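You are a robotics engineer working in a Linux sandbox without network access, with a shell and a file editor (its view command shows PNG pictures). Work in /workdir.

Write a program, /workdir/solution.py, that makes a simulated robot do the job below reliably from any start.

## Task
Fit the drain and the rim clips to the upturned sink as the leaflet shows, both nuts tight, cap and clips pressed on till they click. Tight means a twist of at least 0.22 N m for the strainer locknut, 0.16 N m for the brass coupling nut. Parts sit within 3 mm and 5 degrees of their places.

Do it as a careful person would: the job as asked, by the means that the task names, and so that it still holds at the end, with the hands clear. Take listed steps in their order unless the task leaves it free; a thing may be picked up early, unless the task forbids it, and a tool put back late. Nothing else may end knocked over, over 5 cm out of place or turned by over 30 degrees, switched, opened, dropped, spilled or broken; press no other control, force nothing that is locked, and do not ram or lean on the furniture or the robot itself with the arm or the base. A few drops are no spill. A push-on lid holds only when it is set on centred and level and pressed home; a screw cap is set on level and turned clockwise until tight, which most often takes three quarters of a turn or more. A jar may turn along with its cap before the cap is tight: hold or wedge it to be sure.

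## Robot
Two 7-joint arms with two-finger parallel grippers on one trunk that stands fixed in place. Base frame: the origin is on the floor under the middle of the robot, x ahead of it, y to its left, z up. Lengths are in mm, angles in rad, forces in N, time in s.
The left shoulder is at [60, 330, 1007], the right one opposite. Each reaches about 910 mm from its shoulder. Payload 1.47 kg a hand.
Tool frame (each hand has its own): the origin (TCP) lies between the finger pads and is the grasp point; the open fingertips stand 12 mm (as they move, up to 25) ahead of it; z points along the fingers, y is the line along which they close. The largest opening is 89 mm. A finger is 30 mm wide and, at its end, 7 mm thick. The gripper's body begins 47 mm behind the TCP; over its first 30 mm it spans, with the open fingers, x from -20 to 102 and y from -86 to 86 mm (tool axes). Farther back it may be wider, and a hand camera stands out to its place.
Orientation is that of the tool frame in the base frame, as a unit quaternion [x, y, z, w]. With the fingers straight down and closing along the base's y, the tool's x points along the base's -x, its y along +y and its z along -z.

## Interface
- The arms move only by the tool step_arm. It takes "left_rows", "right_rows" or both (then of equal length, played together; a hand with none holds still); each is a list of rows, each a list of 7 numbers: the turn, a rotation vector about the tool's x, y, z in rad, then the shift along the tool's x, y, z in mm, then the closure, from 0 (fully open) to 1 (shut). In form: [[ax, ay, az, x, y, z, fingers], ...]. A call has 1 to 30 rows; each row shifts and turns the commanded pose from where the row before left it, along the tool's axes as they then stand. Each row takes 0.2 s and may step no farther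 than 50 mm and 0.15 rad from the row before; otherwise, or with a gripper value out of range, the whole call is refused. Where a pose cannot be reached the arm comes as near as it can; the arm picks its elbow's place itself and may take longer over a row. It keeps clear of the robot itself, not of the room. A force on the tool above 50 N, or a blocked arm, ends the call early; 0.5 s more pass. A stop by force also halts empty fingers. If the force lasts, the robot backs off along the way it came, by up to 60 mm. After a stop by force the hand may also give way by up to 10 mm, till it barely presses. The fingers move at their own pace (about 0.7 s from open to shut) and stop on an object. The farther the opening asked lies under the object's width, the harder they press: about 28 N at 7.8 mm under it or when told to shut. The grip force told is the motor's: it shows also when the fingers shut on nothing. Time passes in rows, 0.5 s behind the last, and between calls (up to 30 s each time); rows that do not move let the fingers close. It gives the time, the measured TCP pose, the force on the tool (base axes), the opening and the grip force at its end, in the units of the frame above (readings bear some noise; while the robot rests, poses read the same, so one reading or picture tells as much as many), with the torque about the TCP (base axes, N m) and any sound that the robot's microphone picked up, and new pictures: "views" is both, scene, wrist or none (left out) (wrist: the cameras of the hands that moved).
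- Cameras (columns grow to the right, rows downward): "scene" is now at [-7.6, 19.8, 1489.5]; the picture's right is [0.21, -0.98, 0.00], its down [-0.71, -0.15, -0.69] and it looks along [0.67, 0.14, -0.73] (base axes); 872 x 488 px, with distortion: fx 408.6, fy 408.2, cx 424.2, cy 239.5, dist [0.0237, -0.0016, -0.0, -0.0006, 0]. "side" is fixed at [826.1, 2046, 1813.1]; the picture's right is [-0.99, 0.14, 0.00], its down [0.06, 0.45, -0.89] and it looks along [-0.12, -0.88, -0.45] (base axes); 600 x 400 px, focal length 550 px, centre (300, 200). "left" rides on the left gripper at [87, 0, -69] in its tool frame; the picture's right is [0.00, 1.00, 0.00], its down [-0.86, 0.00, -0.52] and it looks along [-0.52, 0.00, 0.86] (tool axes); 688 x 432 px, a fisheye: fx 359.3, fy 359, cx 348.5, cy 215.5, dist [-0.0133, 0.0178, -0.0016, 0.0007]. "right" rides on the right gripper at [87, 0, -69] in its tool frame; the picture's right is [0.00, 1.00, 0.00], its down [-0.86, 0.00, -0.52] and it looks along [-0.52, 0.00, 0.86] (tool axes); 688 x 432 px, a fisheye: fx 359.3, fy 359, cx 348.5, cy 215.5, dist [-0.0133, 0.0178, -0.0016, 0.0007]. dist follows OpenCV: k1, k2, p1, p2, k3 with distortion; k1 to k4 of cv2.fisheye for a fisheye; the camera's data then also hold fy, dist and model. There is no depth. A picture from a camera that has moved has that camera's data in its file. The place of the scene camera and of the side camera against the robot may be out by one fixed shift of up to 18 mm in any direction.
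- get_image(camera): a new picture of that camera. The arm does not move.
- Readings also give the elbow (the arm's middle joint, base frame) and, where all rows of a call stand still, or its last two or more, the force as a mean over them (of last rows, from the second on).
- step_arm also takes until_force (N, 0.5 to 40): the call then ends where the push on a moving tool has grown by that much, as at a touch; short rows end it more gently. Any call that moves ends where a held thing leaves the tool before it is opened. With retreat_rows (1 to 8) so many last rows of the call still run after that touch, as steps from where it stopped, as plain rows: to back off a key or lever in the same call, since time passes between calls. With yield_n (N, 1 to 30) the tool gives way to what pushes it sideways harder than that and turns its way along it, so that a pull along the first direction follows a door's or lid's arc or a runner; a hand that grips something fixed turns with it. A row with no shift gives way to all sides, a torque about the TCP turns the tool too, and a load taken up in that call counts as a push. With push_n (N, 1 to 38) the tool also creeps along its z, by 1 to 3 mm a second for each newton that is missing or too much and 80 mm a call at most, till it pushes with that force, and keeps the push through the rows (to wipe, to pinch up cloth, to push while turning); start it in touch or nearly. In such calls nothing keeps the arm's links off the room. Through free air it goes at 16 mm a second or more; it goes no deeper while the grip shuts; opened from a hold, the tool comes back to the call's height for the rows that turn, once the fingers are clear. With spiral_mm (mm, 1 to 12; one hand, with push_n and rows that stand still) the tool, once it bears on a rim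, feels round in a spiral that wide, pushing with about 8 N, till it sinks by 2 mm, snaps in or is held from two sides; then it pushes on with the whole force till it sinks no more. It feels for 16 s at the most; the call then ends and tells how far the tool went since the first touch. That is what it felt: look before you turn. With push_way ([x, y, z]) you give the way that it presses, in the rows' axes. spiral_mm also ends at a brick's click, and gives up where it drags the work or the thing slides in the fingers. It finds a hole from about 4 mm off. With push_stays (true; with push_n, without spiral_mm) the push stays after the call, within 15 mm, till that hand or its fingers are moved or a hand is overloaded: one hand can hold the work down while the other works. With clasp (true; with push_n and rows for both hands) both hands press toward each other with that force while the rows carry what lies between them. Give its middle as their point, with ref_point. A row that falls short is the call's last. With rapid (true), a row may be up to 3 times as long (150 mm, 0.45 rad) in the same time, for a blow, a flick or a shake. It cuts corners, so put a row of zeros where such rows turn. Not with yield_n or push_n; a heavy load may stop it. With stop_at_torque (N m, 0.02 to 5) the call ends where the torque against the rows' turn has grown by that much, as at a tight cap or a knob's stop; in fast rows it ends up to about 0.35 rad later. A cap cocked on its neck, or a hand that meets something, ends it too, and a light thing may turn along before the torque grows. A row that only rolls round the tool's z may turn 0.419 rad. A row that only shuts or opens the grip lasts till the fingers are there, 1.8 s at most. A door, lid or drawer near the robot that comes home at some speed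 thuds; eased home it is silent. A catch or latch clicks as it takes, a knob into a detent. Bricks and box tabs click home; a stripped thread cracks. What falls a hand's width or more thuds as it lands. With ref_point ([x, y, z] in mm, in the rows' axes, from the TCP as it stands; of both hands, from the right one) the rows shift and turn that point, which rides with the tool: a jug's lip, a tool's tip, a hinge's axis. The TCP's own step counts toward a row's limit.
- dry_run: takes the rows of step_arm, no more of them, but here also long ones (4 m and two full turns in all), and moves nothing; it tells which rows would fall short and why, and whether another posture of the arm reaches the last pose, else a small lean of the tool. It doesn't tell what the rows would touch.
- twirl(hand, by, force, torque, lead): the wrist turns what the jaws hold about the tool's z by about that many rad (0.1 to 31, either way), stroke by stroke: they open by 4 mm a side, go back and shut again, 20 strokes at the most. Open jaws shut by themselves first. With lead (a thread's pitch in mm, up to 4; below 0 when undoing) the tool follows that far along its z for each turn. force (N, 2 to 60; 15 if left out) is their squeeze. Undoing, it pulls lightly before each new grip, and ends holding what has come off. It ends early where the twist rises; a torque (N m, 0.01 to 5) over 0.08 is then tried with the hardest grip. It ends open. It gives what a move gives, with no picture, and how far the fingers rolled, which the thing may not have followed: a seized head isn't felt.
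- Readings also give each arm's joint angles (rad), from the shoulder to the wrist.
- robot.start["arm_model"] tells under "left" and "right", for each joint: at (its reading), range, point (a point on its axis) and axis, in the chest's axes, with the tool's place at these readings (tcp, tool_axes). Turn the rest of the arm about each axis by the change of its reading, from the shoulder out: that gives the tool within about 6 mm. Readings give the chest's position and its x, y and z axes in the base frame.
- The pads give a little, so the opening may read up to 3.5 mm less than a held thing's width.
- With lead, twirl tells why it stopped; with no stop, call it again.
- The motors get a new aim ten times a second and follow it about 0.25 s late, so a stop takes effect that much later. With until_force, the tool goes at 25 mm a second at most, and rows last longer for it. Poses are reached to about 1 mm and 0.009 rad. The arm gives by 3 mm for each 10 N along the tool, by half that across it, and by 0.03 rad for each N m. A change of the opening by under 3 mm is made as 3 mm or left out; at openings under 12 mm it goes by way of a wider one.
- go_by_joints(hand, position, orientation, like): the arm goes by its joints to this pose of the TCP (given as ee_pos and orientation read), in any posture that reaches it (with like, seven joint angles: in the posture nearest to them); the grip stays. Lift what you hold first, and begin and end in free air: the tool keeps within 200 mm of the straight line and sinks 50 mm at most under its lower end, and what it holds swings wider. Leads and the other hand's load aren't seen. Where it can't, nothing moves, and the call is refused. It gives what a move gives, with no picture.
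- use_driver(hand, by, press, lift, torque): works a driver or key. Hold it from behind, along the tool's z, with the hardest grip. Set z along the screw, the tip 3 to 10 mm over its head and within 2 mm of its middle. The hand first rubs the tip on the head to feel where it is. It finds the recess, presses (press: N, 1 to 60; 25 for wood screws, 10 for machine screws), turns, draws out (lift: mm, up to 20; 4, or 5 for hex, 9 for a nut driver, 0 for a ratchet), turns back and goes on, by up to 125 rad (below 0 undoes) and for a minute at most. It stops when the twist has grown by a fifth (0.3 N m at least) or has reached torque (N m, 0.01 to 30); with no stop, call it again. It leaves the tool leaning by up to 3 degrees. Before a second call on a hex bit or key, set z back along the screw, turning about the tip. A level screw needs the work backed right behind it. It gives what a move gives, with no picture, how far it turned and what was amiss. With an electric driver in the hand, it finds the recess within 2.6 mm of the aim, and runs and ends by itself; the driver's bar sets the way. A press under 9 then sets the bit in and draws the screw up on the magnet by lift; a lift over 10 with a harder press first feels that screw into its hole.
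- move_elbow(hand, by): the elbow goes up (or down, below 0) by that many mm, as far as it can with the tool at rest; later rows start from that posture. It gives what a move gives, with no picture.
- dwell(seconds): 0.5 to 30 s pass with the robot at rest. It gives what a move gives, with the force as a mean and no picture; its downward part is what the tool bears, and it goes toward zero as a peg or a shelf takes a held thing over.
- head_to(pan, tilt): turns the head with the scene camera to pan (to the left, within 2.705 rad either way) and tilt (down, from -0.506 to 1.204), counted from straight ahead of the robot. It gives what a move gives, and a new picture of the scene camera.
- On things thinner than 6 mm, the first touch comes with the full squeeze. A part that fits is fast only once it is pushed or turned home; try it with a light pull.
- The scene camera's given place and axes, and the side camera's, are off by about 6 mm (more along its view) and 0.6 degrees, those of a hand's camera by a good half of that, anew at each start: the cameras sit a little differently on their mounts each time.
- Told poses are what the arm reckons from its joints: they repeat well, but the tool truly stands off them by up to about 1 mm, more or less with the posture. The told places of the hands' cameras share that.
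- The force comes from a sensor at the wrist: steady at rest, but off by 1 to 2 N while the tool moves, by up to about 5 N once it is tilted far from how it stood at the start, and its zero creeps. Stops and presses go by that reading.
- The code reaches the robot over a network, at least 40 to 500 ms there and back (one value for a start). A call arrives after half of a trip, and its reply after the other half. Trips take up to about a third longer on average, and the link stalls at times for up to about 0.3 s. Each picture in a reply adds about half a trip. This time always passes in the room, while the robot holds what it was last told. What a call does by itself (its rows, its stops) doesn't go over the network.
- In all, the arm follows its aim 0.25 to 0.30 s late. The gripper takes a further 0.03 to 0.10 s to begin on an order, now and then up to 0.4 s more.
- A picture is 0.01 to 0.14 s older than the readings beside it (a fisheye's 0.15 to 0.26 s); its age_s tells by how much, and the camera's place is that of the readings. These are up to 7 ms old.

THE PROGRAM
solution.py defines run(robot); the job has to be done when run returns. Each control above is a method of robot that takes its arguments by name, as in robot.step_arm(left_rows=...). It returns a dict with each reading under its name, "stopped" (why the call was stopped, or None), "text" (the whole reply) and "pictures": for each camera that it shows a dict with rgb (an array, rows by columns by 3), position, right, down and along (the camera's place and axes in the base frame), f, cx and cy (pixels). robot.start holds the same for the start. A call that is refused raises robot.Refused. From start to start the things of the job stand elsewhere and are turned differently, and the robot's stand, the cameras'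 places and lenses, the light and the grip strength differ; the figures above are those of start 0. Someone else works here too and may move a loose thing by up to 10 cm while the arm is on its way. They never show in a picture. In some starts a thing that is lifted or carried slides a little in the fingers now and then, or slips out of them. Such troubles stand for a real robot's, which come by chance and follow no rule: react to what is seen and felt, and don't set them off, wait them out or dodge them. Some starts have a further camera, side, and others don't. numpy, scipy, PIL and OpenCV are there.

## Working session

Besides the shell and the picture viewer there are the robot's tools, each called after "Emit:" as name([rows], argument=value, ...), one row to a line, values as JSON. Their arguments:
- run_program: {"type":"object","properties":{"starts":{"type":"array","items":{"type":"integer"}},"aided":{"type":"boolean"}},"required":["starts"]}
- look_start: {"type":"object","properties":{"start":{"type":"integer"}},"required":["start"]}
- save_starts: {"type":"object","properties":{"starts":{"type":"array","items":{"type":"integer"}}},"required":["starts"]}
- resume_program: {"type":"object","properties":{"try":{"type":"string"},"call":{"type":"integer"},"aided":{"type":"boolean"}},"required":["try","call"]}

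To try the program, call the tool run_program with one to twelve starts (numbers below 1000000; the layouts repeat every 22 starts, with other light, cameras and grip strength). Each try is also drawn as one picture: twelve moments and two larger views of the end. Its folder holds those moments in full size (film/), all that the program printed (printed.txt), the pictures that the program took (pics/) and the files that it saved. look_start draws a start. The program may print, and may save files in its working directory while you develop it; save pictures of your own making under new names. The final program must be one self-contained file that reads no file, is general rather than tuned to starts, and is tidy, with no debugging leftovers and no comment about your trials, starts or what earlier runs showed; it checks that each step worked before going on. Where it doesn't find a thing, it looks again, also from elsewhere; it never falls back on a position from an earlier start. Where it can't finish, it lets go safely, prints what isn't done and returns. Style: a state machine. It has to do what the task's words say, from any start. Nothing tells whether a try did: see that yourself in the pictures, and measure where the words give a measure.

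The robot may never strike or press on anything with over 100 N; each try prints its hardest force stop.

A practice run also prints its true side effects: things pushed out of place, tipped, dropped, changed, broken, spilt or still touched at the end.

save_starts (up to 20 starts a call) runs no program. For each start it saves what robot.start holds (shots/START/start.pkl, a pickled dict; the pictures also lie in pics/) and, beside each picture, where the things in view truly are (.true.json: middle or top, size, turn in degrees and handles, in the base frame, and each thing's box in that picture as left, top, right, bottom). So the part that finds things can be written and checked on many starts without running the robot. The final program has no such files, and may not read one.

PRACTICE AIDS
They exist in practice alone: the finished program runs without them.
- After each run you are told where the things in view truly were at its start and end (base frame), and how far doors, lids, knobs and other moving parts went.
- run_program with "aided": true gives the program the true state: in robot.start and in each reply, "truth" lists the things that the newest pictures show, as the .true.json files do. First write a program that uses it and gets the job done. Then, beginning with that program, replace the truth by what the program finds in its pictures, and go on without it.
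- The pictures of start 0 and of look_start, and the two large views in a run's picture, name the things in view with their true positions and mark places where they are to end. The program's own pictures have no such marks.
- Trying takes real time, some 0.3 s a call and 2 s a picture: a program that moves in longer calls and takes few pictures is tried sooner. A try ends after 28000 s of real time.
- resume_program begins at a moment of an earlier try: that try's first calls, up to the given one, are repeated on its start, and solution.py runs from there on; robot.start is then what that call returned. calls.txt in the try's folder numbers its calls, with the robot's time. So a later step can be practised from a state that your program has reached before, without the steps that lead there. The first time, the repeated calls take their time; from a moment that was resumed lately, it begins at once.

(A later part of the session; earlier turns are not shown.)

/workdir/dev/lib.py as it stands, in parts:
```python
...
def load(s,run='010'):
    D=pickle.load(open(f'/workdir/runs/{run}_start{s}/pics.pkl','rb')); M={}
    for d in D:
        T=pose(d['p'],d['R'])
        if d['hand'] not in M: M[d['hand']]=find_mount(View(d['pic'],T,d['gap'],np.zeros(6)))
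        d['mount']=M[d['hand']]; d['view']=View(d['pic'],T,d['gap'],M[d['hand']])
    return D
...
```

Emit:
run_program(starts=[44,46,47,48,49,50,52,53,54,55,56,59], aided=true)

```text
start 44: the program ran to its end; ended at 1165 s after 564 calls; force stops 0; side effects: none; picture: runs/020_start44/film.png
truly, at the start (base frame, mm): rubber drain gasket middle [590.0, 345.0, 762.0], turned -90.0 degrees; fiber friction ring middle [590.0, 437.0, 761.0], turned -90.0 degrees; flanged tailpiece washer middle [685.0, 437.0, 766.0], turned -90.0 degrees; chrome tailpiece middle [764.0, -78.0, 789.0], turned -62.0 degrees; strainer locknut middle [685.0, 345.0, 766.0], turned -90.0 degrees; brass coupling nut middle [590.0, -177.0, 760.0], turned -90.0 degrees; pipe dust cap middle [590.0, -85.0, 760.0], turned -90.0 degrees; sink rim clip middle [779.0, 425.0, 759.0], turned -31.0 degrees; sink rim clip middle [571.0, 562.0, 759.0], turned 90.0 degrees; sink rim clip middle [705.0, -292.0, 759.0], turned -113.0 degrees; sink rim clip middle [765.0, -135.0, 759.0], turned 110.0 degrees; upturned bar sink middle [710.0, 130.0, 824.0], turned -90.0 degrees
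truly, at the end (base frame, mm): rubber drain gasket middle [709.0, 133.0, 854.0], turned -114.0 degrees; fiber friction ring middle [709.0, 131.0, 857.0], turned -123.0 degrees; flanged tailpiece washer middle [709.0, 131.0, 900.0], turned 118.0 degrees; chrome tailpiece middle [709.0, 131.0, 935.0], turned -175.0 degrees; strainer locknut middle [708.0, 132.0, 865.0], turned -112.0 degrees; brass coupling nut middle [708.0, 132.0, 895.0], turned -66.0 degrees; pipe dust cap middle [709.0, 131.0, 969.0], turned -62.0 degrees; sink rim clip middle [768.0, 267.0, 776.0], turned 90.0 degrees; sink rim clip middle [648.0, 267.0, 776.0], turned 90.0 degrees; sink rim clip middle [769.0, -3.0, 776.0], turned -89.0 degrees; sink rim clip middle [649.0, -3.0, 776.0], turned -90.0 degrees
.1 -0.2] [-0.1 -0.2  0. ]
   sight True [708.5 132.2 752. ] 0.2 [[709.0, 132.0, 824.0]]
1128 insert
   feel left 0.0 [648.7 289.4 784.7] f [-2.9 -0.3  4.2] part [648.6 266.9   3.7]
1132 release
1135 inspect
   look 66 l [647.8 316.5 828.5] -90/60/0 q [ 0.   1.   1.4 -2.3]
   on_place rim clip [648.3 267.4 778.1] sl 0 sc 0.82 err [0.3 0.4 1.1] tilt 0
1138 press_home
   feel left 6.4 [645.4 269.5 826.4] f [-0.5 -0.6  1.3]  
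   press 26 4.0 [ -4.9   0.3 -22.1] [644.7 269.9 826.4] clicks 1
   > 1152.1 ['heard: snap'] 
   push 38 [-2.2  0.1 -9.8] [645.2 269.3 824.9] f [-7.6 -0.4 40.8] gap 0.0 clicks 2
   not there [  0.6  -0.8 -17.2] [-0.   0.4  0.1  2.1  1.4  0.4 -1.9]
   not there [ -6.5   1.4 -10.5] [-0.   0.4  0.1  2.1  1.3  0.4 -1.8]
1155 inspect
   look 67 l [648.  315.9 829.5] -90/60/0 q [ 0.1  1.   1.4 -2.3]
   on_place rim clip [647.8 267.7 777.9] sl 0 sc 0.82 err [-0.2  0.7  1.9] tilt 0
rim clip fitted
1159 begin
1159 finish
1165 report
All parts are fitted.

                                                                                                                                                                                                                                                                                                                                                                                                                                                                                                                                                                                                                                                                                                                                                                                                                                                                                                                                                                                                                                                                                                                                                                                                                                                                                                                                                                                                                                                                                                                                                            
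END 1165.3 left: []

start 46: the program ran to its end; ended at 627 s after 305 calls; force stops 0; side effects: none; picture: runs/020_start46/film.png
truly, at the start (base frame, mm): rubber drain gasket middle [590.0, 345.0, 762.0], turned -90.0 degrees; fiber friction ring middle [590.0, 437.0, 761.0], turned -90.0 degrees; flanged tailpiece washer middle [685.0, 437.0, 766.0], turned -90.0 degrees; chrome tailpiece middle [770.0, -162.0, 789.0], turned -123.0 degrees; strainer locknut middle [685.0, 345.0, 766.0], turned -90.0 degrees; brass coupling nut middle [590.0, -177.0, 760.0], turned -90.0 degrees; pipe dust cap middle [590.0, -85.0, 760.0], turned -90.0 degrees; sink rim clip middle [762.0, 379.0, 759.0], turned 12.0 degrees; sink rim clip middle [750.0, 426.0, 759.0], turned -44.0 degrees; sink rim clip middle [677.0, -278.0, 759.0], turned -16.0 degrees; sink rim clip middle [703.0, -178.0, 759.0], turned 124.0 degrees
truly, at the end (base frame, mm): rubber drain gasket middle [710.0, 130.0, 854.0], turned -105.0 degrees; fiber friction ring middle [709.0, 129.0, 857.0], turned -118.0 degrees; flanged tailpiece washer middle [709.0, 130.0, 900.0], turned -119.0 degrees; chrome tailpiece middle [709.0, 130.0, 936.0], turned -105.0 degrees; strainer locknut middle [709.0, 130.0, 865.0], turned -113.0 degrees; brass coupling nut middle [599.0, -141.0, 760.0], turned -83.0 degrees; pipe dust cap middle [590.0, -85.0, 760.0], turned -90.0 degrees; sink rim clip middle [762.0, 379.0, 759.0], turned 12.0 degrees; sink rim clip middle [750.0, 426.0, 759.0], turned -44.0 degrees; sink rim clip middle [677.0, -278.0, 759.0], turned -16.0 degrees; sink rim clip middle [703.0, -178.0, 759.0], turned 124.0 degrees
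ere [-53.6 -38.6  11. ] [ 3.1 -1.1 -1.6  1.5  1.1 -0.9 -2. ]
   > 606.8 ['right hand out of reach, approached as far as the arm can: row 1 (row 1: joint 1 at its end (1 is at the shoulder); short by 5.0 mm and 0.0 rad)'] 
   not there [ 12.7   7.1 -64.4] [ 3.1 -1.1 -1.6  1.5  1.2 -0.9 -2. ]
   unwind right [ 645.9   84.1 1023.6] [ 3.1 -1.1 -1.6  1.5  1.2 -0.9 -2. ]
   > 607.8 ['right hand out of reach, approached as far as the arm can: row 1 (row 1: joint 1 at its end (1 is at the shoulder); short by 20.0 mm and 0.017 rad)'] 
   not there [-54.9 -41.   21. ] [ 3.1 -1.1 -1.6  1.5  1.2 -0.9 -2. ]
!! coupling nut, align: the arm fell short
608 give_up
   feel left 4.4 [ 591.2 -147.6  778.5] f [ 0.3 -0.2  0.4] part [ 599.6 -140.2    1.3]
616 finish
   unwind right [ 510.1 -300.7 1087.6] [ 0.1 -0.5  0.   2.3  0.   0.7 -0. ]
627 report
Not done: coupling nut, cap, rim clip, rim clip, rim clip, rim clip

                                                                                                                                                                                                                                                                                                                                                                                                                                                                                                                                                                                                                                                                                                                                                                                                                                                                                                                                                                                                                                                                                                                                                                                                                                                                                                                                                                                                                                                                                                                                                 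           
END 626.7 left: ['coupling nut', 'cap', 'rim clip', 'rim clip', 'rim clip', 'rim clip']

start 47: the program ran to its end; ended at 1026 s after 446 calls; force stops 0; side effects: none; picture: runs/020_start47/film.png
truly, at the start (base frame, mm): rubber drain gasket middle [590.0, 295.0, 762.0], turned -90.0 degrees; fiber friction ring middle [590.0, 387.0, 761.0], turned -90.0 degrees; flanged tailpiece washer middle [685.0, 387.0, 766.0], turned -90.0 degrees; chrome tailpiece middle [685.0, -135.0, 789.0], turned -90.0 degrees; strainer locknut middle [685.0, 295.0, 766.0], turned -90.0 degrees; brass coupling nut middle [590.0, -227.0, 760.0], turned -90.0 degrees; pipe dust cap middle [769.0, -114.0, 760.0], turned -95.0 degrees; sink rim clip middle [737.0, 474.0, 759.0], turned 35.0 degrees; sink rim clip middle [555.0, 504.0, 759.0], turned 132.0 degrees; sink rim clip middle [762.0, -289.0, 759.0], turned 80.0 degrees; sink rim clip middle [756.0, -177.0, 759.0], turned 154.0 degrees
truly, at the end (base frame, mm): rubber drain gasket middle [710.0, 81.0, 854.0], turned -71.0 degrees; fiber friction ring middle [709.0, 81.0, 857.0], turned -124.0 degrees; flanged tailpiece washer middle [709.0, 81.0, 900.0], turned -112.0 degrees; chrome tailpiece middle [709.0, 81.0, 935.0], turned -74.0 degrees; strainer locknut middle [709.0, 81.0, 865.0], turned -162.0 degrees; brass coupling nut middle [709.0, 81.0, 895.0], turned -67.0 degrees; pipe dust cap middle [711.0, 83.0, 975.0], turned -93.0 degrees; sink rim clip middle [736.0, 474.0, 759.0], turned 35.0 degrees; sink rim clip middle [555.0, 504.0, 759.0], turned 133.0 degrees; sink rim clip middle [762.0, -289.0, 759.0], turned 79.0 degrees; sink rim clip middle [756.0, -176.0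, 759.0], turned 154.0 degrees
5  73.3 919.3] sl 90 sc 0.50 err [ 12.5  -9.7 -55.7] tilt 20
!! cap, plan: there is no way to get hold of it
971 recover
979 plan
   look 48 r [ 659.1   34.1 1038.1] 31/35/0 q [ 1.1 -0.9  0.7  0.5]
   study cap [726.8  73.2 919.8] sl 94 sc 0.52 err [ 15.8  -9.8 -55.2] tilt 20
!! cap, plan: there is no way to get hold of it
984 recover
992 plan
   look 49 r [ 662.9   34.5 1039.8] 31/35/0 q [ 1.1 -0.9  0.8  0.5]
   study cap [728.   75.5 919.8] sl 94 sc 0.57 err [ 17.   -7.5 -55.2] tilt 20
!! cap, plan: there is no way to get hold of it
996 recover
1005 plan
   look 50 r [ 663.7   36.8 1038.8] 31/35/0 q [ 1.1 -0.9  0.8  0.5]
   study cap [711.2  78.2 911.1] sl 15 sc 0.55 err [  0.2  -4.8 -63.9] tilt 20
!! cap, plan: there is no way to get hold of it
1009 give_up
1009 finish
   unwind right [ 510.1 -349.4 1088. ] [-0.  -0.5  0.   2.4 -0.   0.7  0. ]
1026 report
Not done: cap, rim clip, rim clip, rim clip, rim clip

                                                                                                                                                                                                                                                                                                                                                                                                                                                                                                                                                                                                                                                                                                                                                                                                                                                                                                                                                                                                                                                                                                                                                                                                                                                                                                                                                                                                                                                                                                   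                                                         
END 1025.5 left: ['cap', 'rim clip', 'rim clip', 'rim clip', 'rim clip']

start 48: the program ran to its end; ended at 1314 s after 496 calls; force stops 0; side effects: none; picture: runs/020_start48/film.png
truly, at the start (base frame, mm): rubber drain gasket middle [590.0, 345.0, 762.0], turned -90.0 degrees; fiber friction ring middle [590.0, 437.0, 761.0], turned -90.0 degrees; flanged tailpiece washer middle [685.0, 437.0, 766.0], turned -90.0 degrees; chrome tailpiece middle [685.0, -85.0, 789.0], turned -90.0 degrees; strainer locknut middle [685.0, 345.0, 766.0], turned -90.0 degrees; brass coupling nut middle [761.0, -160.0, 760.0], turned 178.0 degrees; pipe dust cap middle [590.0, -85.0, 760.0], turned -90.0 degrees; sink rim clip middle [594.0, 570.0, 754.0], turned 90.0 degrees; sink rim clip middle [638.0, 537.0, 759.0], turned 108.0 degrees; sink rim clip middle [662.0, -258.0, 759.0], turned -91.0 degrees; sink rim clip middle [781.0, -101.0, 759.0], turned -54.0 degrees; upturned bar sink middle [710.0, 130.0, 824.0], turned -90.0 degrees
truly, at the end (base frame, mm): rubber drain gasket middle [709.0, 131.0, 854.0], turned -108.0 degrees; fiber friction ring middle [709.0, 131.0, 857.0], turned -122.0 degrees; chrome tailpiece middle [709.0, 131.0, 935.0], turned -69.0 degrees; strainer locknut middle [709.0, 131.0, 865.0], turned -123.0 degrees; brass coupling nut middle [709.0, 131.0, 895.0], turned -154.0 degrees; pipe dust cap middle [709.0, 131.0, 969.0], turned -77.0 degrees; sink rim clip middle [594.0, 572.0, 753.0], turned 90.0 degrees; sink rim clip middle [769.0, 266.0, 776.0], turned 89.0 degrees; sink rim clip middle [769.0, -4.0, 776.0], turned -90.0 degrees; sink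 rim clip middle [649.0, -4.0, 776.0], turned -90.0 degrees
 755.7] sl 94 sc 0.72 err [-0.9  3.2  2.7] tilt 90
!! rim clip, approach: its pose is not clear
1241 recover
1252 plan
   look 77 l [524.9 543.4 874.7] 25/35/0 q [-0.2  0.6 -0.1 -0.5]
   study rim clip [592.5 571.8 752.7] sl 90 sc 0.82 err [-1.5 -0.2 -0.3] tilt 90
1258 approach left 90/-31/0 w 42.0 c 1.2 stage
   look 78 l [592.9 595.5 824. ] 90/-31/0 q [-0.5  0.8  1.6  0.6]
   study rim clip [593.3 575.3 755.8] sl 95 sc 0.73 err [-0.7  3.3  2.8] tilt 90
!! rim clip, approach: its pose is not clear
1271 recover
1282 plan
   look 79 l [524.5 544.1 874.9] 25/35/0 q [-0.2  0.6 -0.1 -0.5]
   study rim clip [592.4 571.7 752.7] sl 91 sc 0.82 err [-1.6 -0.3 -0.3] tilt 90
1288 approach left 90/-31/1 w 42.0 c 1.4 stage
   look 80 l [592.9 595.4 824.2] 90/-31/1 q [-0.5  0.8  1.6  0.7]
   study rim clip [593.3 575.1 755.7] sl 95 sc 0.75 err [-0.7  3.1  2.7] tilt 90
!! rim clip, approach: its pose is not clear
1301 give_up
1301 finish
1314 report
Not done: rim clip

                                                                                                                                                                                                                                                                                                                                                                                                                                                                                                                                                                                                                                                                                                                                                                                                                                                                                                                                                                                                                                                                                                                                                                                                                                                                                                                                                                                                                           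                                                                                                                                 
END 1313.7 left: ['rim clip']

start 49: the program ran to its end; ended at 955 s after 451 calls; force stops 0; side effects: none; picture: runs/020_start49/film.png
truly, at the start (base frame, mm): rubber drain gasket middle [590.0, 395.0, 762.0], turned -90.0 degrees; fiber friction ring middle [590.0, 487.0, 761.0], turned -90.0 degrees; flanged tailpiece washer middle [685.0, 487.0, 766.0], turned -90.0 degrees; chrome tailpiece middle [736.0, -38.0, 789.0], turned 36.0 degrees; strainer locknut middle [685.0, 395.0, 766.0], turned -90.0 degrees; brass coupling nut middle [590.0, -127.0, 760.0], turned -90.0 degrees; pipe dust cap middle [590.0, -35.0, 760.0], turned -90.0 degrees; sink rim clip middle [745.0, 505.0, 759.0], turned 23.0 degrees; sink rim clip middle [630.0, 588.0, 759.0], turned 7.0 degrees; sink rim clip middle [627.0, -240.0, 759.0], turned -170.0 degrees; sink rim clip middle [753.0, -93.0, 759.0], turned 128.0 degrees
truly, at the end (base frame, mm): rubber drain gasket middle [708.0, 179.0, 854.0], turned -108.0 degrees; fiber friction ring middle [708.0, 179.0, 857.0], turned -118.0 degrees; flanged tailpiece washer middle [708.0, 180.0, 900.0], turned -119.0 degrees; chrome tailpiece middle [708.0, 180.0, 935.0], turned 46.0 degrees; strainer locknut middle [708.0, 179.0, 865.0], turned -112.0 degrees; brass coupling nut middle [708.0, 179.0, 895.0], turned -75.0 degrees; pipe dust cap middle [710.0, 182.0, 975.0], turned -86.0 degrees; sink rim clip middle [744.0, 505.0, 759.0], turned 23.0 degrees; sink rim clip middle [629.0, 588.0, 759.0], turned 8.0 degrees; sink rim clip middle [627.0, -239.0, 759.0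], turned -170.0 degrees; sink rim clip middle [753.0, -93.0, 759.0], turned 127.0 degrees
ok 47 r [ 653.3  133.2 1035.4] 38/35/0 q [ 0.6 -0.5  0.7  0.3]
   study cap [712.2 178.8 915.4] sl 30 sc 0.60 err [  2.2  -3.2 -59.6] tilt 20
!! cap, plan: there is no way to get hold of it
908 recover
916 plan
   look 48 r [ 652.5  132.1 1035.4] 38/35/0 q [ 0.6 -0.5  0.7  0.3]
   study cap [721.1 172.1 919.3] sl 90 sc 0.48 err [ 11.1  -9.9 -55.7] tilt 20
!! cap, plan: there is no way to get hold of it
921 recover
929 plan
   look 49 r [ 661.4  127.  1037.8] 37/35/0 q [ 0.6 -0.5  0.7  0.3]
   study cap [728.8 174.4 919.9] sl 94 sc 0.59 err [ 18.8  -7.6 -55.1] tilt 20
!! cap, plan: there is no way to get hold of it
933 recover
941 plan
   look 50 r [ 668.9  129.2 1039.4] 37/35/0 q [ 0.6 -0.5  0.7  0.3]
   study cap [711.1 177.1 912.1] sl 19 sc 0.53 err [  1.1  -4.9 -62.9] tilt 20
!! cap, plan: there is no way to get hold of it
945 give_up
945 finish
955 report
Not done: cap, rim clip, rim clip, rim clip, rim clip

                                                                                                                                                                                                                                                                                                                                                                                                                                                                                                                                                                                                                                                                                                                                                                                                                                                                                                                                                                                                                                                                                                                                                                                                                                                                                                                                                                                                                                      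                                                                                                                      
END 954.8 left: ['cap', 'rim clip', 'rim clip', 'rim clip', 'rim clip']

start 50: the program ran to its end; ended at 1213 s after 497 calls; force stops 0; side effects: none; picture: runs/020_start50/film.png
truly, at the start (base frame, mm): rubber drain gasket middle [590.0, 345.0, 762.0], turned -90.0 degrees; fiber friction ring middle [590.0, 437.0, 761.0], turned -90.0 degrees; flanged tailpiece washer middle [685.0, 437.0, 766.0], turned -90.0 degrees; chrome tailpiece middle [746.0, -198.0, 789.0], turned -58.0 degrees; strainer locknut middle [685.0, 345.0, 766.0], turned -90.0 degrees; brass coupling nut middle [590.0, -177.0, 760.0], turned -90.0 degrees; pipe dust cap middle [590.0, -85.0, 760.0], turned -90.0 degrees; sink rim clip middle [737.0, 446.0, 759.0], turned 149.0 degrees; sink rim clip middle [604.0, 554.0, 759.0], turned 88.0 degrees; sink rim clip middle [537.0, -122.0, 752.0], turned 176.0 degrees; sink rim clip middle [756.0, -139.0, 759.0], turned 50.0 degrees; upturned bar sink middle [710.0, 130.0, 824.0], turned -90.0 degrees; sink kit board middle [710.0, 130.0, 750.0], turned -90.0 degrees
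truly, at the end (base frame, mm): rubber drain gasket middle [710.0, 131.0, 854.0], turned -111.0 degrees; fiber friction ring middle [709.0, 131.0, 857.0], turned -118.0 degrees; flanged tailpiece washer middle [709.0, 132.0, 900.0], turned -127.0 degrees; chrome tailpiece middle [709.0, 132.0, 935.0], turned -46.0 degrees; strainer locknut middle [709.0, 132.0, 865.0], turned -114.0 degrees; brass coupling nut middle [709.0, 132.0, 895.0], turned -64.0 degrees; pipe dust cap middle [709.0, 132.0, 969.0], turned -70.0 degrees; sink rim clip middle [649.0, 267.0, 776.0], turned 90.0 degrees; sink rim clip middle [769.0, 267.0, 776.0], turned 91.0 degrees; sink rim clip middle [649.0, -3.0, 776.0], turned -90.0 degrees; sink rim clip middle [769.0, -3.0, 776.0], turned -91.0 degrees
t 0.0 [647.6 288.9 799.6] f [-0.3  0.1  0.2] part [648.  266.5  18.2]
   look 61 l [647.7 289.4 799.7] -90/60/0 q [ 0.6  0.6  1.1 -2.2]
   in hand rim clip [648.2 267.1 791.3] sl 0 sc 0.71 err [ 1.2  1.1 -1.7] tilt 1 slid [-0.  -0.  -0.1] [ 0.1 -0.3  0. ]
   sight True [709.3 133.  752. ] 0.2 [[709.0, 132.0, 824.0]]
1176 insert
   feel left 2.1 [648.9 289.7 784.4] f [0.  0.1 1.3] part [649.2 267.3   3.2]
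1180 release
1185 inspect
   look 62 l [648.4 317.2 829.1] -90/60/0 q [ 0.6  0.6  1.2 -2.2]
   on_place rim clip [648.2 267.9 778.8] sl 0 sc 0.82 err [0.2 1.9 1.8] tilt 0
1188 press_home
   feel left 6.8 [644.6 271.4 827.1] f [0.  0.1 0.4]  
   > 1199.4 ['heard: snap'] 
   press 26 4.8 [ -4.5   0.4 -19. ] [644.9 271.4 825.4] clicks 2
1202 inspect
   look 63 l [648.7 316.1 828.9] -90/59/0 q [ 0.6  0.6  1.2 -2.1]
   on_place rim clip [648.8 267.9 777.6] sl 0 sc 0.81 err [-0.2  0.9  1.6] tilt 0
rim clip fitted
1207 begin
1207 finish
1213 report
All parts are fitted.

                                                                                                                                                                                                                                                                                                                                                                                                                                                                                                                                                                                                                                                                                                                                                                                                                                                                                                                                                                                                                                                                                                                                                                                                                                                                                                                                                                                                                                                                                                                                                            
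END 1213.2 left: []

start 52: the program ran to its end; ended at 862 s after 388 calls; force stops 0; side effects: none; picture: runs/020_start52/film.png
truly, at the start (base frame, mm): rubber drain gasket middle [590.0, 295.0, 762.0], turned -90.0 degrees; fiber friction ring middle [590.0, 387.0, 761.0], turned -90.0 degrees; flanged tailpiece washer middle [685.0, 387.0, 766.0], turned -90.0 degrees; chrome tailpiece middle [738.0, -175.0, 789.0], turned -33.0 degrees; strainer locknut middle [685.0, 295.0, 766.0], turned -90.0 degrees; brass coupling nut middle [590.0, -227.0, 760.0], turned -90.0 degrees; pipe dust cap middle [590.0, -135.0, 760.0], turned -90.0 degrees; sink rim clip middle [647.0, 460.0, 759.0], turned -51.0 degrees; sink rim clip middle [704.0, 451.0, 759.0], turned -147.0 degrees; sink rim clip middle [561.0, -337.0, 759.0], turned -4.0 degrees; sink rim clip middle [735.0, -100.0, 759.0], turned 138.0 degrees; upturned bar sink middle [710.0, 80.0, 824.0], turned -90.0 degrees
truly, at the end (base frame, mm): rubber drain gasket middle [710.0, 82.0, 854.0], turned -70.0 degrees; fiber friction ring middle [710.0, 81.0, 857.0], turned -123.0 degrees; flanged tailpiece washer middle [710.0, 82.0, 900.0], turned -117.0 degrees; chrome tailpiece middle [710.0, 82.0, 935.0], turned -24.0 degrees; strainer locknut middle [709.0, 81.0, 865.0], turned -141.0 degrees; brass coupling nut middle [709.0, 81.0, 895.0], turned -69.0 degrees; pipe dust cap middle [710.0, 82.0, 969.0], turned -80.0 degrees; sink rim clip middle [646.0, 461.0, 759.0], turned -51.0 degrees; sink rim clip middle [703.0, 452.0, 759.0], turned -147.0 degrees; sink rim clip middle [556.0, -339.0, 759.0], turned -170.0 degrees; sink rim clip middle [604.0, -311.0, 759.0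], turned 78.0 degrees
rm can: row 1 (row 1: joint 6, 7 at its end (1 is at the shoulder); short by 30.0 mm and 0.052 rad)'] 
   not there [-133.7  -13.2   94.6] [-0.4  0.9  1.1  1.4  2.3 -1.7 -3. ]
   > 848.4 ['right hand out of reach, approached as far as the arm can: row 1 (row 1: joint 6, 7 at its end (1 is at the shoulder); short by 18.0 mm and 0.035 rad)'] 
   not there [  93.4   30.8 -153. ] [-0.4  0.9  1.1  1.4  2.3 -1.7 -3. ]
   unwind right [ 481.9 -307.3  939. ] [-0.4  0.9  1.1  1.4  2.3 -1.7 -3. ]
   > 849.5 ['right hand out of reach, approached as far as the arm can: row 1 (row 1: joint 6, 7 at its end (1 is at the shoulder); short by 31.0 mm and 0.052 rad)'] 
   not there [-137.5  -13.6   98. ] [-0.4  0.9  1.1  1.4  2.3 -1.7 -3. ]
!! rim clip, approach: the arm fell short
850 give_up
850 finish
   unwind right [ 510.4 -350.1 1091.9] [-0.  -0.5  0.   2.3 -0.   0.8  0. ]
862 report
Not done: rim clip, rim clip, rim clip, rim clip

                                                                                                                                                                                                                                                                                                                                                                                                                                                                                                                                                                                                                                                                                                                                                                                                                                                                                                                                                                                                                                                                                                                                                                                                                                                                                                                                                                                                                                                                                                   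                                                         
END 861.8 left: ['rim clip', 'rim clip', 'rim clip', 'rim clip']

start 53: the program ran to its end; ended at 1038 s after 482 calls; force stops 0; side effects: none; picture: runs/020_start53/film.png
truly, at the start (base frame, mm): rubber drain gasket middle [590.0, 295.0, 762.0], turned -90.0 degrees; fiber friction ring middle [590.0, 387.0, 761.0], turned -90.0 degrees; flanged tailpiece washer middle [685.0, 387.0, 766.0], turned -90.0 degrees; chrome tailpiece middle [739.0, -176.0, 789.0], turned -30.0 degrees; strainer locknut middle [685.0, 295.0, 766.0], turned -90.0 degrees; brass coupling nut middle [590.0, -227.0, 760.0], turned -90.0 degrees; pipe dust cap middle [590.0, -135.0, 760.0], turned -90.0 degrees; sink rim clip middle [786.0, 385.0, 759.0], turned -11.0 degrees; sink rim clip middle [757.0, 253.0, 759.0], turned -43.0 degrees; sink rim clip middle [633.0, -300.0, 759.0], turned -88.0 degrees; sink rim clip middle [685.0, -227.0, 773.0], turned -90.0 degrees
truly, at the end (base frame, mm): rubber drain gasket middle [709.0, 81.0, 854.0], turned -70.0 degrees; fiber friction ring middle [709.0, 81.0, 857.0], turned -141.0 degrees; flanged tailpiece washer middle [709.0, 81.0, 900.0], turned -116.0 degrees; chrome tailpiece middle [709.0, 81.0, 935.0], turned -16.0 degrees; strainer locknut middle [709.0, 81.0, 865.0], turned -135.0 degrees; brass coupling nut middle [709.0, 81.0, 895.0], turned -69.0 degrees; pipe dust cap middle [709.0, 81.0, 969.0], turned -85.0 degrees; sink rim clip middle [650.0, 217.0, 776.0], turned 91.0 degrees; sink rim clip middle [770.0, 216.0, 776.0], turned 89.0 degrees; sink rim clip middle [648.0, -53.0, 776.0], turned -90.0 degrees; sink rim clip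 middle [768.0, -54.0, 776.0], turned -90.0 degrees
.0 [650.  239.1 800.1] f [-1.   0.1  0. ] part [650.  216.8  19.3]
   look 60 l [649.9 239.5 799.9] -90/60/0 q [ 0.1  1.   1.3 -2.3]
   in hand rim clip [649.9 217.2 792.2] sl 0 sc 0.80 err [-0.1  0.2 -0.8] tilt 1 slid [ 0.1 -0.  -0. ] [ 0.1 -0.1  0. ]
   sight True [708.6  82.  752. ] -0.4 [[709.0, 81.0, 824.0]]
1008 insert
   feel left 2.8 [650.5 239.5 784.1] f [-1.4  0.2  0.8] part [650.6 217.2   3.4]
1011 release
1014 inspect
   look 61 l [649.4 266.7 828.2] -91/60/0 q [ 0.1  1.   1.3 -2.3]
   on_place rim clip [649.3 217.5 777.8] sl 0 sc 0.83 err [0.3 0.5 0.8] tilt 0
1016 press_home
   feel left 7.3 [646.6 220.9 826.5] f [-0.9  0.   0.8]  
   > 1026.3 ['heard: snap'] 
   press 26 4.1 [ -2.7   1.  -19. ] [646.7 220.9 825.1] clicks 2
1028 inspect
   look 62 l [649.  266.  828.7] -90/60/0 q [ 0.1  1.   1.3 -2.3]
   on_place rim clip [650.1 217.9 777.2] sl 0 sc 0.83 err [0.1 0.9 1.2] tilt 0
rim clip fitted
1032 begin
1032 finish
1038 report
All parts are fitted.

                                                                                                                                                                                                                                                                                                                                                                                                                                                                                                                                                                                                                                                                                                                                                                                                                                                                                                                                                                                                                                                                                                                                                                                                                                                                                                                                                                                                                         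                                                                                                                                   
END 1038.1 left: []

start 54: the program ran to its end; ended at 1057 s after 472 calls; force stops 0; side effects: none; picture: runs/020_start54/film.png
truly, at the start (base frame, mm): rubber drain gasket middle [590.0, 295.0, 762.0], turned -90.0 degrees; fiber friction ring middle [590.0, 387.0, 761.0], turned -90.0 degrees; flanged tailpiece washer middle [685.0, 387.0, 766.0], turned -90.0 degrees; chrome tailpiece middle [685.0, -135.0, 789.0], turned -90.0 degrees; strainer locknut middle [685.0, 295.0, 766.0], turned -90.0 degrees; brass coupling nut middle [774.0, -160.0, 760.0], turned 155.0 degrees; pipe dust cap middle [590.0, -135.0, 760.0], turned -90.0 degrees; sink rim clip middle [531.0, 472.0, 752.0], turned 177.0 degrees; sink rim clip middle [591.0, 483.0, 759.0], turned -17.0 degrees; sink rim clip middle [692.0, -314.0, 759.0], turned 170.0 degrees; sink rim clip middle [714.0, -243.0, 759.0], turned -130.0 degrees; upturned bar sink middle [710.0, 80.0, 824.0], turned -90.0 degrees; sink kit board middle [710.0, 80.0, 750.0], turned -90.0 degrees
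truly, at the end (base frame, mm): rubber drain gasket middle [710.0, 83.0, 854.0], turned -69.0 degrees; fiber friction ring middle [710.0, 82.0, 857.0], turned -113.0 degrees; flanged tailpiece washer middle [710.0, 83.0, 900.0], turned -114.0 degrees; chrome tailpiece middle [710.0, 83.0, 935.0], turned -79.0 degrees; strainer locknut middle [710.0, 83.0, 865.0], turned -123.0 degrees; brass coupling nut middle [710.0, 83.0, 895.0], turned 179.0 degrees; pipe dust cap middle [592.0, -133.0, 760.0], turned -89.0 degrees; sink rim clip middle [531.0, 472.0, 752.0], turned 178.0 degrees; sink rim clip middle [592.0, 484.0, 759.0], turned -17.0 degrees; sink rim clip middle [693.0, -312.0, 759.0], turned 170.0 degrees; sink rim clip middle [714.0, -242.0, 759.0], turned -130.0 degrees
 mm and 0.0 rad)'] 
   feel left 0.0 [ 688.4   68.9 1005.7] f [-0.2  0.8 -0.5] part [696.4  74.6 228.2]
   not there [-13.5  -9.4   3.1] [ 3.1 -1.2 -1.6  1.4  1.2 -0.9 -2.2]
   > 1038.5 ['right hand out of reach, approached as far as the arm can: row 1 (row 1: joint 1 at its end (1 is at the shoulder); short by 11.0 mm and 0.0 rad)'] 
   not there [-13.5  -9.4   3.3] [ 3.1 -1.2 -1.6  1.4  1.2 -0.9 -2.2]
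   > 1041.7 ['right hand out of reach, approached as far as the arm can: row 1 (row 1: joint 1 at its end (1 is at the shoulder); short by 15.0 mm and 0.0 rad)'] 
   unwind right [ 667.5   55.6 1087.4] [ 3.1 -1.  -1.6  1.3  1.5 -0.9 -2.3]
   not there [-34.7 -21.9  -0.4] [ 3.  -1.  -1.7  1.6  1.2 -0.8 -2. ]
!! cap, align: the arm fell short
1044 give_up
   feel left 3.8 [ 582.5 -136.5  777.6] f [0.  0.2 0.5] part [ 591.6 -132.4    0.1]
1053 finish
1057 report
Not done: cap, rim clip, rim clip, rim clip, rim clip

                                                                                                                                                                                                                                                                                                                                                                                                                                                                                                                                                                                                                                                                                                                                                                                                                                                                                                                                                                                                                                                                                                                                                                                                                                                                                                                                                                                                                                                                                                                                                            
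END 1056.7 left: ['cap', 'rim clip', 'rim clip', 'rim clip', 'rim clip']

start 55: the program ran to its end; ended at 1038 s after 511 calls; force stops 0; side effects: none; picture: runs/020_start55/film.png
truly, at the start (base frame, mm): rubber drain gasket middle [590.0, 295.0, 762.0], turned -90.0 degrees; fiber friction ring middle [590.0, 387.0, 761.0], turned -90.0 degrees; flanged tailpiece washer middle [685.0, 387.0, 766.0], turned -90.0 degrees; chrome tailpiece middle [762.0, -195.0, 789.0], turned -45.0 degrees; strainer locknut middle [685.0, 295.0, 766.0], turned -90.0 degrees; brass coupling nut middle [590.0, -227.0, 760.0], turned -90.0 degrees; pipe dust cap middle [763.0, -114.0, 760.0], turned 100.0 degrees; sink rim clip middle [678.0, 468.0, 759.0], turned -22.0 degrees; sink rim clip middle [728.0, 503.0, 759.0], turned 137.0 degrees; sink rim clip middle [654.0, -318.0, 759.0], turned -144.0 degrees; sink rim clip middle [685.0, -227.0, 773.0], turned -90.0 degrees; upturned bar sink middle [710.0, 80.0, 824.0], turned -90.0 degrees
truly, at the end (base frame, mm): rubber drain gasket middle [710.0, 83.0, 854.0], turned -72.0 degrees; fiber friction ring middle [710.0, 82.0, 857.0], turned -118.0 degrees; flanged tailpiece washer middle [709.0, 83.0, 900.0], turned -112.0 degrees; chrome tailpiece middle [709.0, 83.0, 935.0], turned -31.0 degrees; strainer locknut middle [709.0, 82.0, 865.0], turned -130.0 degrees; brass coupling nut middle [709.0, 82.0, 895.0], turned -82.0 degrees; pipe dust cap middle [709.0, 83.0, 969.0], turned 109.0 degrees; sink rim clip middle [769.0, 217.0, 776.0], turned 91.0 degrees; sink rim clip middle [649.0, 217.0, 776.0], turned 90.0 degrees; sink rim clip middle [649.0, -53.0, 776.0], turned -90.0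 degrees; sink rim clip middle [769.0, -53.0, 776.0], turned -91.0 degrees
60 l [649.3 239.9 799.6] -90/60/0 q [ 0.9  0.2  0.9 -2. ]
   in hand rim clip [649.3 217.8 791.5] sl 0 sc 0.75 err [ 0.3  0.8 -1.5] tilt 0 slid [ 0.3  0.  -0.3] [-0.  -0.2 -0.1]
   sight True [709.   83.5 752. ] -0.0 [[709.0, 82.0, 824.0]]
1000 insert
   feel left 1.7 [648.5 240.3 784. ] f [-0.6  1.  -1.3] part [648.6 218.1   3.1]
1003 release
1006 inspect
   look 61 l [649.6 267.6 828.6] -90/60/0 q [ 1.   0.3  1.  -1.9]
   on_place rim clip [648.6 218.7 777.8] sl 0 sc 0.81 err [0.6 1.7 0.8] tilt 0
1009 press_home
   feel left 7.2 [645.1 221.8 826.5] f [-1.6 -1.3 -1. ]  
   > 1019.3 ['heard: snap'] 
   press 26 4.2 [ -5.9   0.6 -21.1] [645.3 222.  825. ] clicks 2
1021 inspect
   look 62 l [649.6 267.8 828.6] -90/60/0 q [ 1.   0.2  1.  -1.9]
   on_place rim clip [649.3 219.3 778. ] sl 0 sc 0.82 err [0.3 2.3 2. ] tilt 0
rim clip fitted
1025 begin
1025 finish
   unwind left [ 509.3  509.2 1091.9] [-0.4 -0.4 -0.   2.2 -0.   0.7  0. ]
1038 report
All parts are fitted.

                                                                                                                                                                                                                                                                                                                                                                                                                                                                                                                                                                                                                                                                                                                                                                                                                                                                                                                                                                                                                                                                                                                                                                                                                                                                                                                                                                                                  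                                                                                                                                                          
END 1038.5 left: []

start 56: the program ran to its end; ended at 747 s after 377 calls; force stops 0; side effects: none; picture: runs/020_start56/film.png
truly, at the start (base frame, mm): rubber drain gasket middle [590.0, 295.0, 762.0], turned -90.0 degrees; fiber friction ring middle [590.0, 387.0, 761.0], turned -90.0 degrees; flanged tailpiece washer middle [685.0, 387.0, 766.0], turned -90.0 degrees; chrome tailpiece middle [752.0, -178.0, 789.0], turned -83.0 degrees; strainer locknut middle [685.0, 295.0, 766.0], turned -90.0 degrees; brass coupling nut middle [590.0, -227.0, 760.0], turned -90.0 degrees; pipe dust cap middle [590.0, -135.0, 760.0], turned -90.0 degrees; sink rim clip middle [594.0, 497.0, 759.0], turned 15.0 degrees; sink rim clip middle [748.0, 314.0, 759.0], turned -179.0 degrees; sink rim clip middle [637.0, -363.0, 753.0], turned -90.0 degrees; sink rim clip middle [702.0, -210.0, 759.0], turned -162.0 degrees
truly, at the end (base frame, mm): rubber drain gasket middle [709.0, 81.0, 854.0], turned -58.0 degrees; fiber friction ring middle [710.0, 81.0, 857.0], turned -138.0 degrees; flanged tailpiece washer middle [710.0, 81.0, 900.0], turned -110.0 degrees; chrome tailpiece middle [710.0, 81.0, 937.0], turned -60.0 degrees; strainer locknut middle [709.0, 81.0, 865.0], turned -93.0 degrees; brass coupling nut middle [597.0, -201.0, 760.0], turned -86.0 degrees; pipe dust cap middle [637.0, -155.0, 760.0], turned -91.0 degrees; sink rim clip middle [594.0, 497.0, 759.0], turned 15.0 degrees; sink rim clip middle [748.0, 314.0, 759.0], turned -179.0 degrees; sink rim clip middle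 [637.0, -364.0, 753.0], turned -90.0 degrees; sink rim clip middle [702.0, -210.0, 759.0], turned -162.0 degrees
ere [-32.1 -19.1   4.6] [ 3.1 -1.1 -1.6  1.5  1.1 -1.  -2. ]
   > 726.2 ['right hand out of reach, approached as far as the arm can: row 2 (row 2: joint 1 at its end (1 is at the shoulder); short by 8.0 mm and 0.0 rad)'] 
   not there [ 11.6   9.  -55.7] [ 3.1 -1.1 -1.6  1.4  1.2 -1.  -2.1]
   unwind right [ 663.8   52.8 1032.3] [ 3.1 -1.1 -1.6  1.4  1.2 -1.  -2.1]
   > 727.2 ['right hand out of reach, approached as far as the arm can: row 1 (row 1: joint 1 at its end (1 is at the shoulder); short by 19.0 mm and 0.017 rad)'] 
   not there [-37.4 -23.2  28.6] [ 3.1 -1.1 -1.6  1.4  1.2 -1.  -2.1]
!! coupling nut, align: the arm fell short
727 give_up
   feel left 3.9 [ 589.9 -206.7  779.4] f [-0.8 -0.3  0.4] part [ 598.  -200.3    0.9]
736 finish
   unwind right [ 509.  -349.  1087.2] [-0.  -0.5  0.   2.4  0.   0.8  0. ]
747 report
Not done: coupling nut, cap, rim clip, rim clip, rim clip, rim clip

                                                                                                                                                                                                                                                                                                                                                                                                                                                                                                                                                                                                                                                                                                                                                                                                                                                                                                                                                                                                                                                                                                                                                                                                                                                                                                                                                                                                                               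                                                                                                                             
END 746.9 left: ['coupling nut', 'cap', 'rim clip', 'rim clip', 'rim clip', 'rim clip']

start 59: the program ran to its end; ended at 1050 s after 470 calls; force stops 0; side effects: none; picture: runs/020_start59/film.png
truly, at the start (base frame, mm): rubber drain gasket middle [590.0, 345.0, 762.0], turned -90.0 degrees; fiber friction ring middle [590.0, 437.0, 761.0], turned -90.0 degrees; flanged tailpiece washer middle [685.0, 437.0, 766.0], turned -90.0 degrees; chrome tailpiece middle [685.0, -85.0, 789.0], turned -90.0 degrees; strainer locknut middle [685.0, 345.0, 766.0], turned -90.0 degrees; brass coupling nut middle [590.0, -177.0, 760.0], turned -90.0 degrees; pipe dust cap middle [746.0, -173.0, 760.0], turned -153.0 degrees; sink rim clip middle [559.0, 540.0, 759.0], turned -88.0 degrees; sink rim clip middle [754.0, 336.0, 759.0], turned -178.0 degrees; sink rim clip middle [628.0, -248.0, 759.0], turned 114.0 degrees; sink rim clip middle [685.0, -177.0, 773.0], turned -90.0 degrees; upturned bar sink middle [710.0, 130.0, 824.0], turned -90.0 degrees; sink kit board middle [710.0, 130.0, 750.0], turned -90.0 degrees
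truly, at the end (base frame, mm): rubber drain gasket middle [709.0, 130.0, 854.0], turned -111.0 degrees; fiber friction ring middle [708.0, 130.0, 857.0], turned -116.0 degrees; chrome tailpiece middle [708.0, 130.0, 935.0], turned -85.0 degrees; strainer locknut middle [708.0, 130.0, 865.0], turned -115.0 degrees; brass coupling nut middle [708.0, 130.0, 895.0], turned -63.0 degrees; pipe dust cap middle [708.0, 130.0, 969.0], turned -124.0 degrees; sink rim clip middle [558.0, 539.0, 759.0], turned -87.0 degrees; sink rim clip middle [768.0, 265.0, 776.0], turned 91.0 degrees; sink rim clip middle [648.0, -5.0, 776.0], turned -90.0 degrees; sink rim clip middle [768.0, -5.0, 776.0], turned -91.0 degrees
there is no way to get hold of it
987 recover
998 plan
   look 65 l [692.7 271.5 899.4] -5/35/0 q [ 0.4 -0.6  0.2  0.5]
   study rim clip [767.6 264.  779.1] sl 0 sc 0.87 err [-0.4 -1.   3.1] tilt 0
!! rim clip, plan: there is no way to get hold of it
1000 recover
1011 plan
   look 66 l [692.8 271.7 898.2] -5/35/0 q [ 0.4 -0.6  0.2  0.5]
   study rim clip [767.7 264.3 778.7] sl 0 sc 0.87 err [-0.3 -0.7  2.7] tilt 0
!! rim clip, plan: there is no way to get hold of it
1013 recover
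1023 plan
   look 67 l [692.6 270.8 898.1] -5/35/0 q [ 0.4 -0.6  0.2  0.5]
   study rim clip [767.5 264.3 778.7] sl 0 sc 0.87 err [-0.5 -0.7  2.7] tilt 0
!! rim clip, plan: there is no way to get hold of it
1026 recover
1036 plan
   look 68 l [692.6 270.9 898.1] -5/35/0 q [ 0.4 -0.6  0.2  0.5]
   study rim clip [767.4 264.3 779. ] sl 0 sc 0.87 err [-0.6 -0.7  3. ] tilt 0
!! rim clip, plan: there is no way to get hold of it
1039 give_up
1039 finish
1050 report
Not done: rim clip

                                                                                                                                                                                                                                                                                                                                                                                                                                                                                                                                                                                                                                                                                                                                                                                                                                                                                                                                                                                                                                                                                                                                                                                                                                                                                                                                                                                                                                                                                                                                                            
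END 1050.4 left: ['rim clip']
```

```bash
cd /workdir; for s in 44 46 47 48 49 50 52 53 54 55 56 59; do echo "== $s"; grep -a -E "^!!" runs/020_start$s/printed.txt | cut -c4-110 | uniq -c | head -8; done; grep -a -h "right hand out of\|left hand out of" runs/020*/printed.txt | sed 's/.*(row [0-9]*: //; s/(1 is.*//' | cut -c1-60 | sort | uniq -c | sort -rn | head
```

```text
== 44
      2 coupling nut, wind_nut: it is not tight yet
      1 rim clip, approach: its pose is not clear
== 46
      1 coupling nut, carry: it slipped out of the fingers
      1 coupling nut, align: the arm fell short
      1 coupling nut, carry: the arm fell short
      1 coupling nut, align: the arm fell short
      2 coupling nut, carry: the arm fell short
      1 coupling nut, align: the arm fell short
      2 coupling nut, carry: the arm fell short
      1 coupling nut, align: the arm fell short
== 47
      2 coupling nut, wind_nut: it is not tight yet
      2 cap, press_home: it does not go home
      1 cap, inspect: it sits askew
      1 cap, approach: its pose is not clear
      9 cap, plan: there is no way to get hold of it
== 48
      2 coupling nut, wind_nut: it is not tight yet
     13 rim clip, approach: its pose is not clear
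== 49
      2 coupling nut, wind_nut: it is not tight yet
      2 cap, press_home: it does not go home
      1 cap, inspect: it sits askew
      1 cap, approach: its pose is not clear
      2 cap, plan: there is no way to get hold of it
      1 cap, approach: its pose is not clear
      6 cap, plan: there is no way to get hold of it
== 50
      2 coupling nut, wind_nut: it is not tight yet
      1 rim clip, press_home: it does not go home
== 52
      3 coupling nut, wind_nut: it is not tight yet
     13 rim clip, approach: the arm fell short
== 53
      1 coupling nut, wind_nut: it is not tight yet
      1 rim clip, lift: it slipped out of the fingers
== 54
      4 coupling nut, wind_nut: it is not tight yet
     13 cap, align: the arm fell short
== 55
      1 rubber gasket, press_ring: it does not go down
      3 coupling nut, wind_nut: it is not tight yet
== 56
      1 rubber gasket, inspect: it is not home
      1 coupling nut, carry: it slipped out of the fingers
     12 coupling nut, align: the arm fell short
== 59
      2 coupling nut, wind_nut: it is not tight yet
     13 rim clip, plan: there is no way to get hold of it
    128 joint 1 at its end 
     39 joint 6, 7 at its end 
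```

```bash
cd /workdir && grep -a -E "^   look|unwind|^[0-9]+ (approach|carry|align|wind_nut|press_home)" runs/020_start46/printed.txt | sed -n '/ r \[/,$p' | cut -c1-110 | head -40; grep -a -m3 "out of reach" runs/020_start46/printed.txt | cut -c1-250; python3 - <<'E'
import pickle,numpy as np
s=pickle.load(open('/workdir/shots/0/start.pkl','rb'))
for h in('left','right'):
    m=s['arm_model'][h]; print(h,{k:v for k,v in m.items() if k!='joints'})
    for j in m['joints']: print('  ',j)
E
cat /tmp/ik.py | head -60
```

```text
   look 20 r [ 615.  -140.3 1025.5] 0/31/0 q [1.6 0.3 0.6 0.2]
329 approach right 16/60/0 w 38 c 0.0 
   unwind right [ 734.8 -170.5 1020.3] [ 0.   0.3  0.2  2.  -0.1 -0.3 -0. ]
   look 21 r [ 734.8 -170.1  856.5] 16/60/0 q [ 0.1 -0.1 -0.6 -0.1]
356 carry
   look 22 r [622.1  69.5 980.8] 35/60/0 q [ 0.1  0.2 -0.4 -0.2]
363 align
   look 23 r [697.9 127.2 970.5] 35/60/0 q [ 0.   0.2 -0.2 -0.2]
   look 24 r [ 677.7  111.1 1002.7] 35/60/0 q [ 0.   0.2 -0.2 -0.2]
386 approach right 24/60/0 w 54.5 c 0.0 
   look 25 r [ 555.8 -190.2  822. ] 24/60/0 q [ 0.1 -0.2 -1.1 -0.1]
400 carry
   look 26 r [ 615.4 -140.5 1025.3] 0/31/0 q [-1.6  0.7  0.7 -0.1]
407 approach right 54/60/0 w 54.5 c 0.2 
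   unwind right [ 575.7 -169.2 1087.7] [ 1.5 -0.7 -1.2  2.3  0.2  0.3 -1. ]
   look 27 r [ 575.8 -168.6  821.8] 54/60/0 q [-1.9  0.  -0.3 -1.4]
437 carry
   look 28 r [ 646.9   87.4 1013.5] 35/60/0 q [-1.7  1.2 -0.9 -2. ]
442 align
   unwind right [ 645.4   84.8 1023.7] [ 3.1 -1.1 -1.6  1.5  1.2 -0.9 -2. ]
449 carry
   unwind right [ 644.8   82.  1031.1] [ 3.1 -1.1 -1.6  1.5  1.2 -1.  -2.1]
462 approach right 40/60/0 w 54.5 c 0.1 
   look 29 r [ 570.  -165.7  823. ] 40/60/-1 q [-1.6  0.7 -0.9 -2.1]
472 carry
   look 30 r [ 645.    87.5 1012.8] 35/60/0 q [-1.6  1.1 -0.9 -2. ]
478 align
   unwind right [ 644.3   84.3 1023.5] [ 3.1 -1.1 -1.6  1.5  1.2 -0.9 -2. ]
484 carry
   unwind right [ 642.7   81.6 1032.2] [ 3.1 -1.  -1.6  1.5  1.2 -0.9 -2. ]
489 carry
   unwind right [ 642.8   78.8 1036.4] [ 3.1 -1.  -1.6  1.5  1.3 -0.9 -2.1]
503 approach right 40/60/0 w 54.5 c 0.1 
   look 31 r [ 570.7 -165.4  823. ] 40/60/0 q [-1.7  0.5 -0.8 -1.8]
514 carry
   look 32 r [ 647.5   87.4 1013. ] 35/60/0 q [-1.6  1.1 -0.9 -2. ]
520 align
   unwind right [ 646.3   84.2 1029.7] [ 3.1 -1.  -1.6  1.5  1.2 -0.9 -2. ]
526 carry
   unwind right [ 645.6   80.9 1040.5] [ 3.1 -1.  -1.6  1.5  1.3 -0.9 -2. ]
   > 443.9 ['right hand out of reach, approached as far as the arm can: row 1 (row 1: joint 1 at its end (1 is at the shoulder); short by 4.0 mm and 0.0 rad)'] 
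   > 444.9 ['right hand out of reach, approached as far as the arm can: row 1 (row 1: joint 1 at its end (1 is at the shoulder); short by 25.0 mm and 0.017 rad)'] 
   > 446.0 ['right hand out of reach, approached as far as the arm can: row 1 (row 1: joint 1 at its end (1 is at the shoulder); short by 5.0 mm and 0.0 rad)'] 
left {'at': [-0.96429, -0.70441, 0.54367, 2.18655, 0.33964, 1.58458, 2.61276], 'range': [[-3.05433, 3.05433], [-2.02458, 2.05949], [-3.05433, 3.05433], [-0.05236, 3.15905], [-3.05433, 3.05433], [-1.65806, 3.10669], [-3.05433, 3.05433]], 'point': [[60.0, 330.0, 0.0], [60.0, 330.0, 0.0], [-48.2, 174.1, 223.2], [-6.3, 186.7, 252.3], [301.7, 336.5, 329.6], [301.7, 336.5, 329.6], [367.2, 374.9, 232.5]], 'axis': [[0.0, 0.0, -1.0], [-0.8216, 0.57, 0.0], [0.3692, 0.5321, -0.7619], [-0.4785, 0.8117, 0.335], [-0.8636, -0.504, -0.0124], [-0.5041, 0.8636, 0.0019], [0.0022, -0.0009, 1.0]], 'slides': [False, False, False, False, False, False, False], 'tcp': [366.8, 375.0, 82.7], 'tool_axes': [[-1.0, 0.0005, 0.0022], [0.0005, 1.0, 0.0009], [-0.0022, 0.0009, -1.0]]}
exec(open('/workdir/dev/lib.py').read())
st=FakeRobot.start
def fk(hand,q):
    m=st['arm_model'][hand]; T=np.eye(4)
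    for qi,a,p,ax in zip(q,m['at'],m['point'],m['axis']):
        T=T@turned(np.eye(4),unit(np.array(ax))*(qi-a),np.array(p))
    return pose(st['chest position'])@T@pose(m['tcp'],np.array(m['tool_axes']).T)
def ik(hand,goal,q0):
    q=np.array(q0,float)
    for _ in range(100):
        def e(q):
            T=fk(hand,q); return np.append((goal-T)[:3,3]/300,turn_of(goal@inverse(T)))
        e0=e(q); J=np.stack([(e0-e(q+1e-4*d))/1e-4 for d in np.eye(7)],1)
        q+=J.T@np.linalg.solve(J@J.T+0.01*np.eye(6),e0)
    return q,length(e0)
if __name__=='__main__':
    T=fk('right',[0.703,1.121,-0.709,0.487,-1.976,-0.7,2.517]); print(T[:3,3],tool_angles(T)/DEG)
    for p,h,t in(([703,173,1030],45,60),([660,130,1030],45,60),([703,173,1007],45,60),([701,172,957],45,60),([581,-132,777],24,60),([510,-250,1022],10,30),([703,173,1030],45,45),([703,173,1030],30,45)):
        g=pose(p,tool_axes(h*DEG,t*DEG)); print(p,h,t,*ik('right',g,[np.arctan2(p[1]+330,p[0]-60),0.3,0,1.6,0,0.7,0]))Traceback (most recent call last):
  File "<stdin>", line 5, in <module>
KeyError: 'joints'
```

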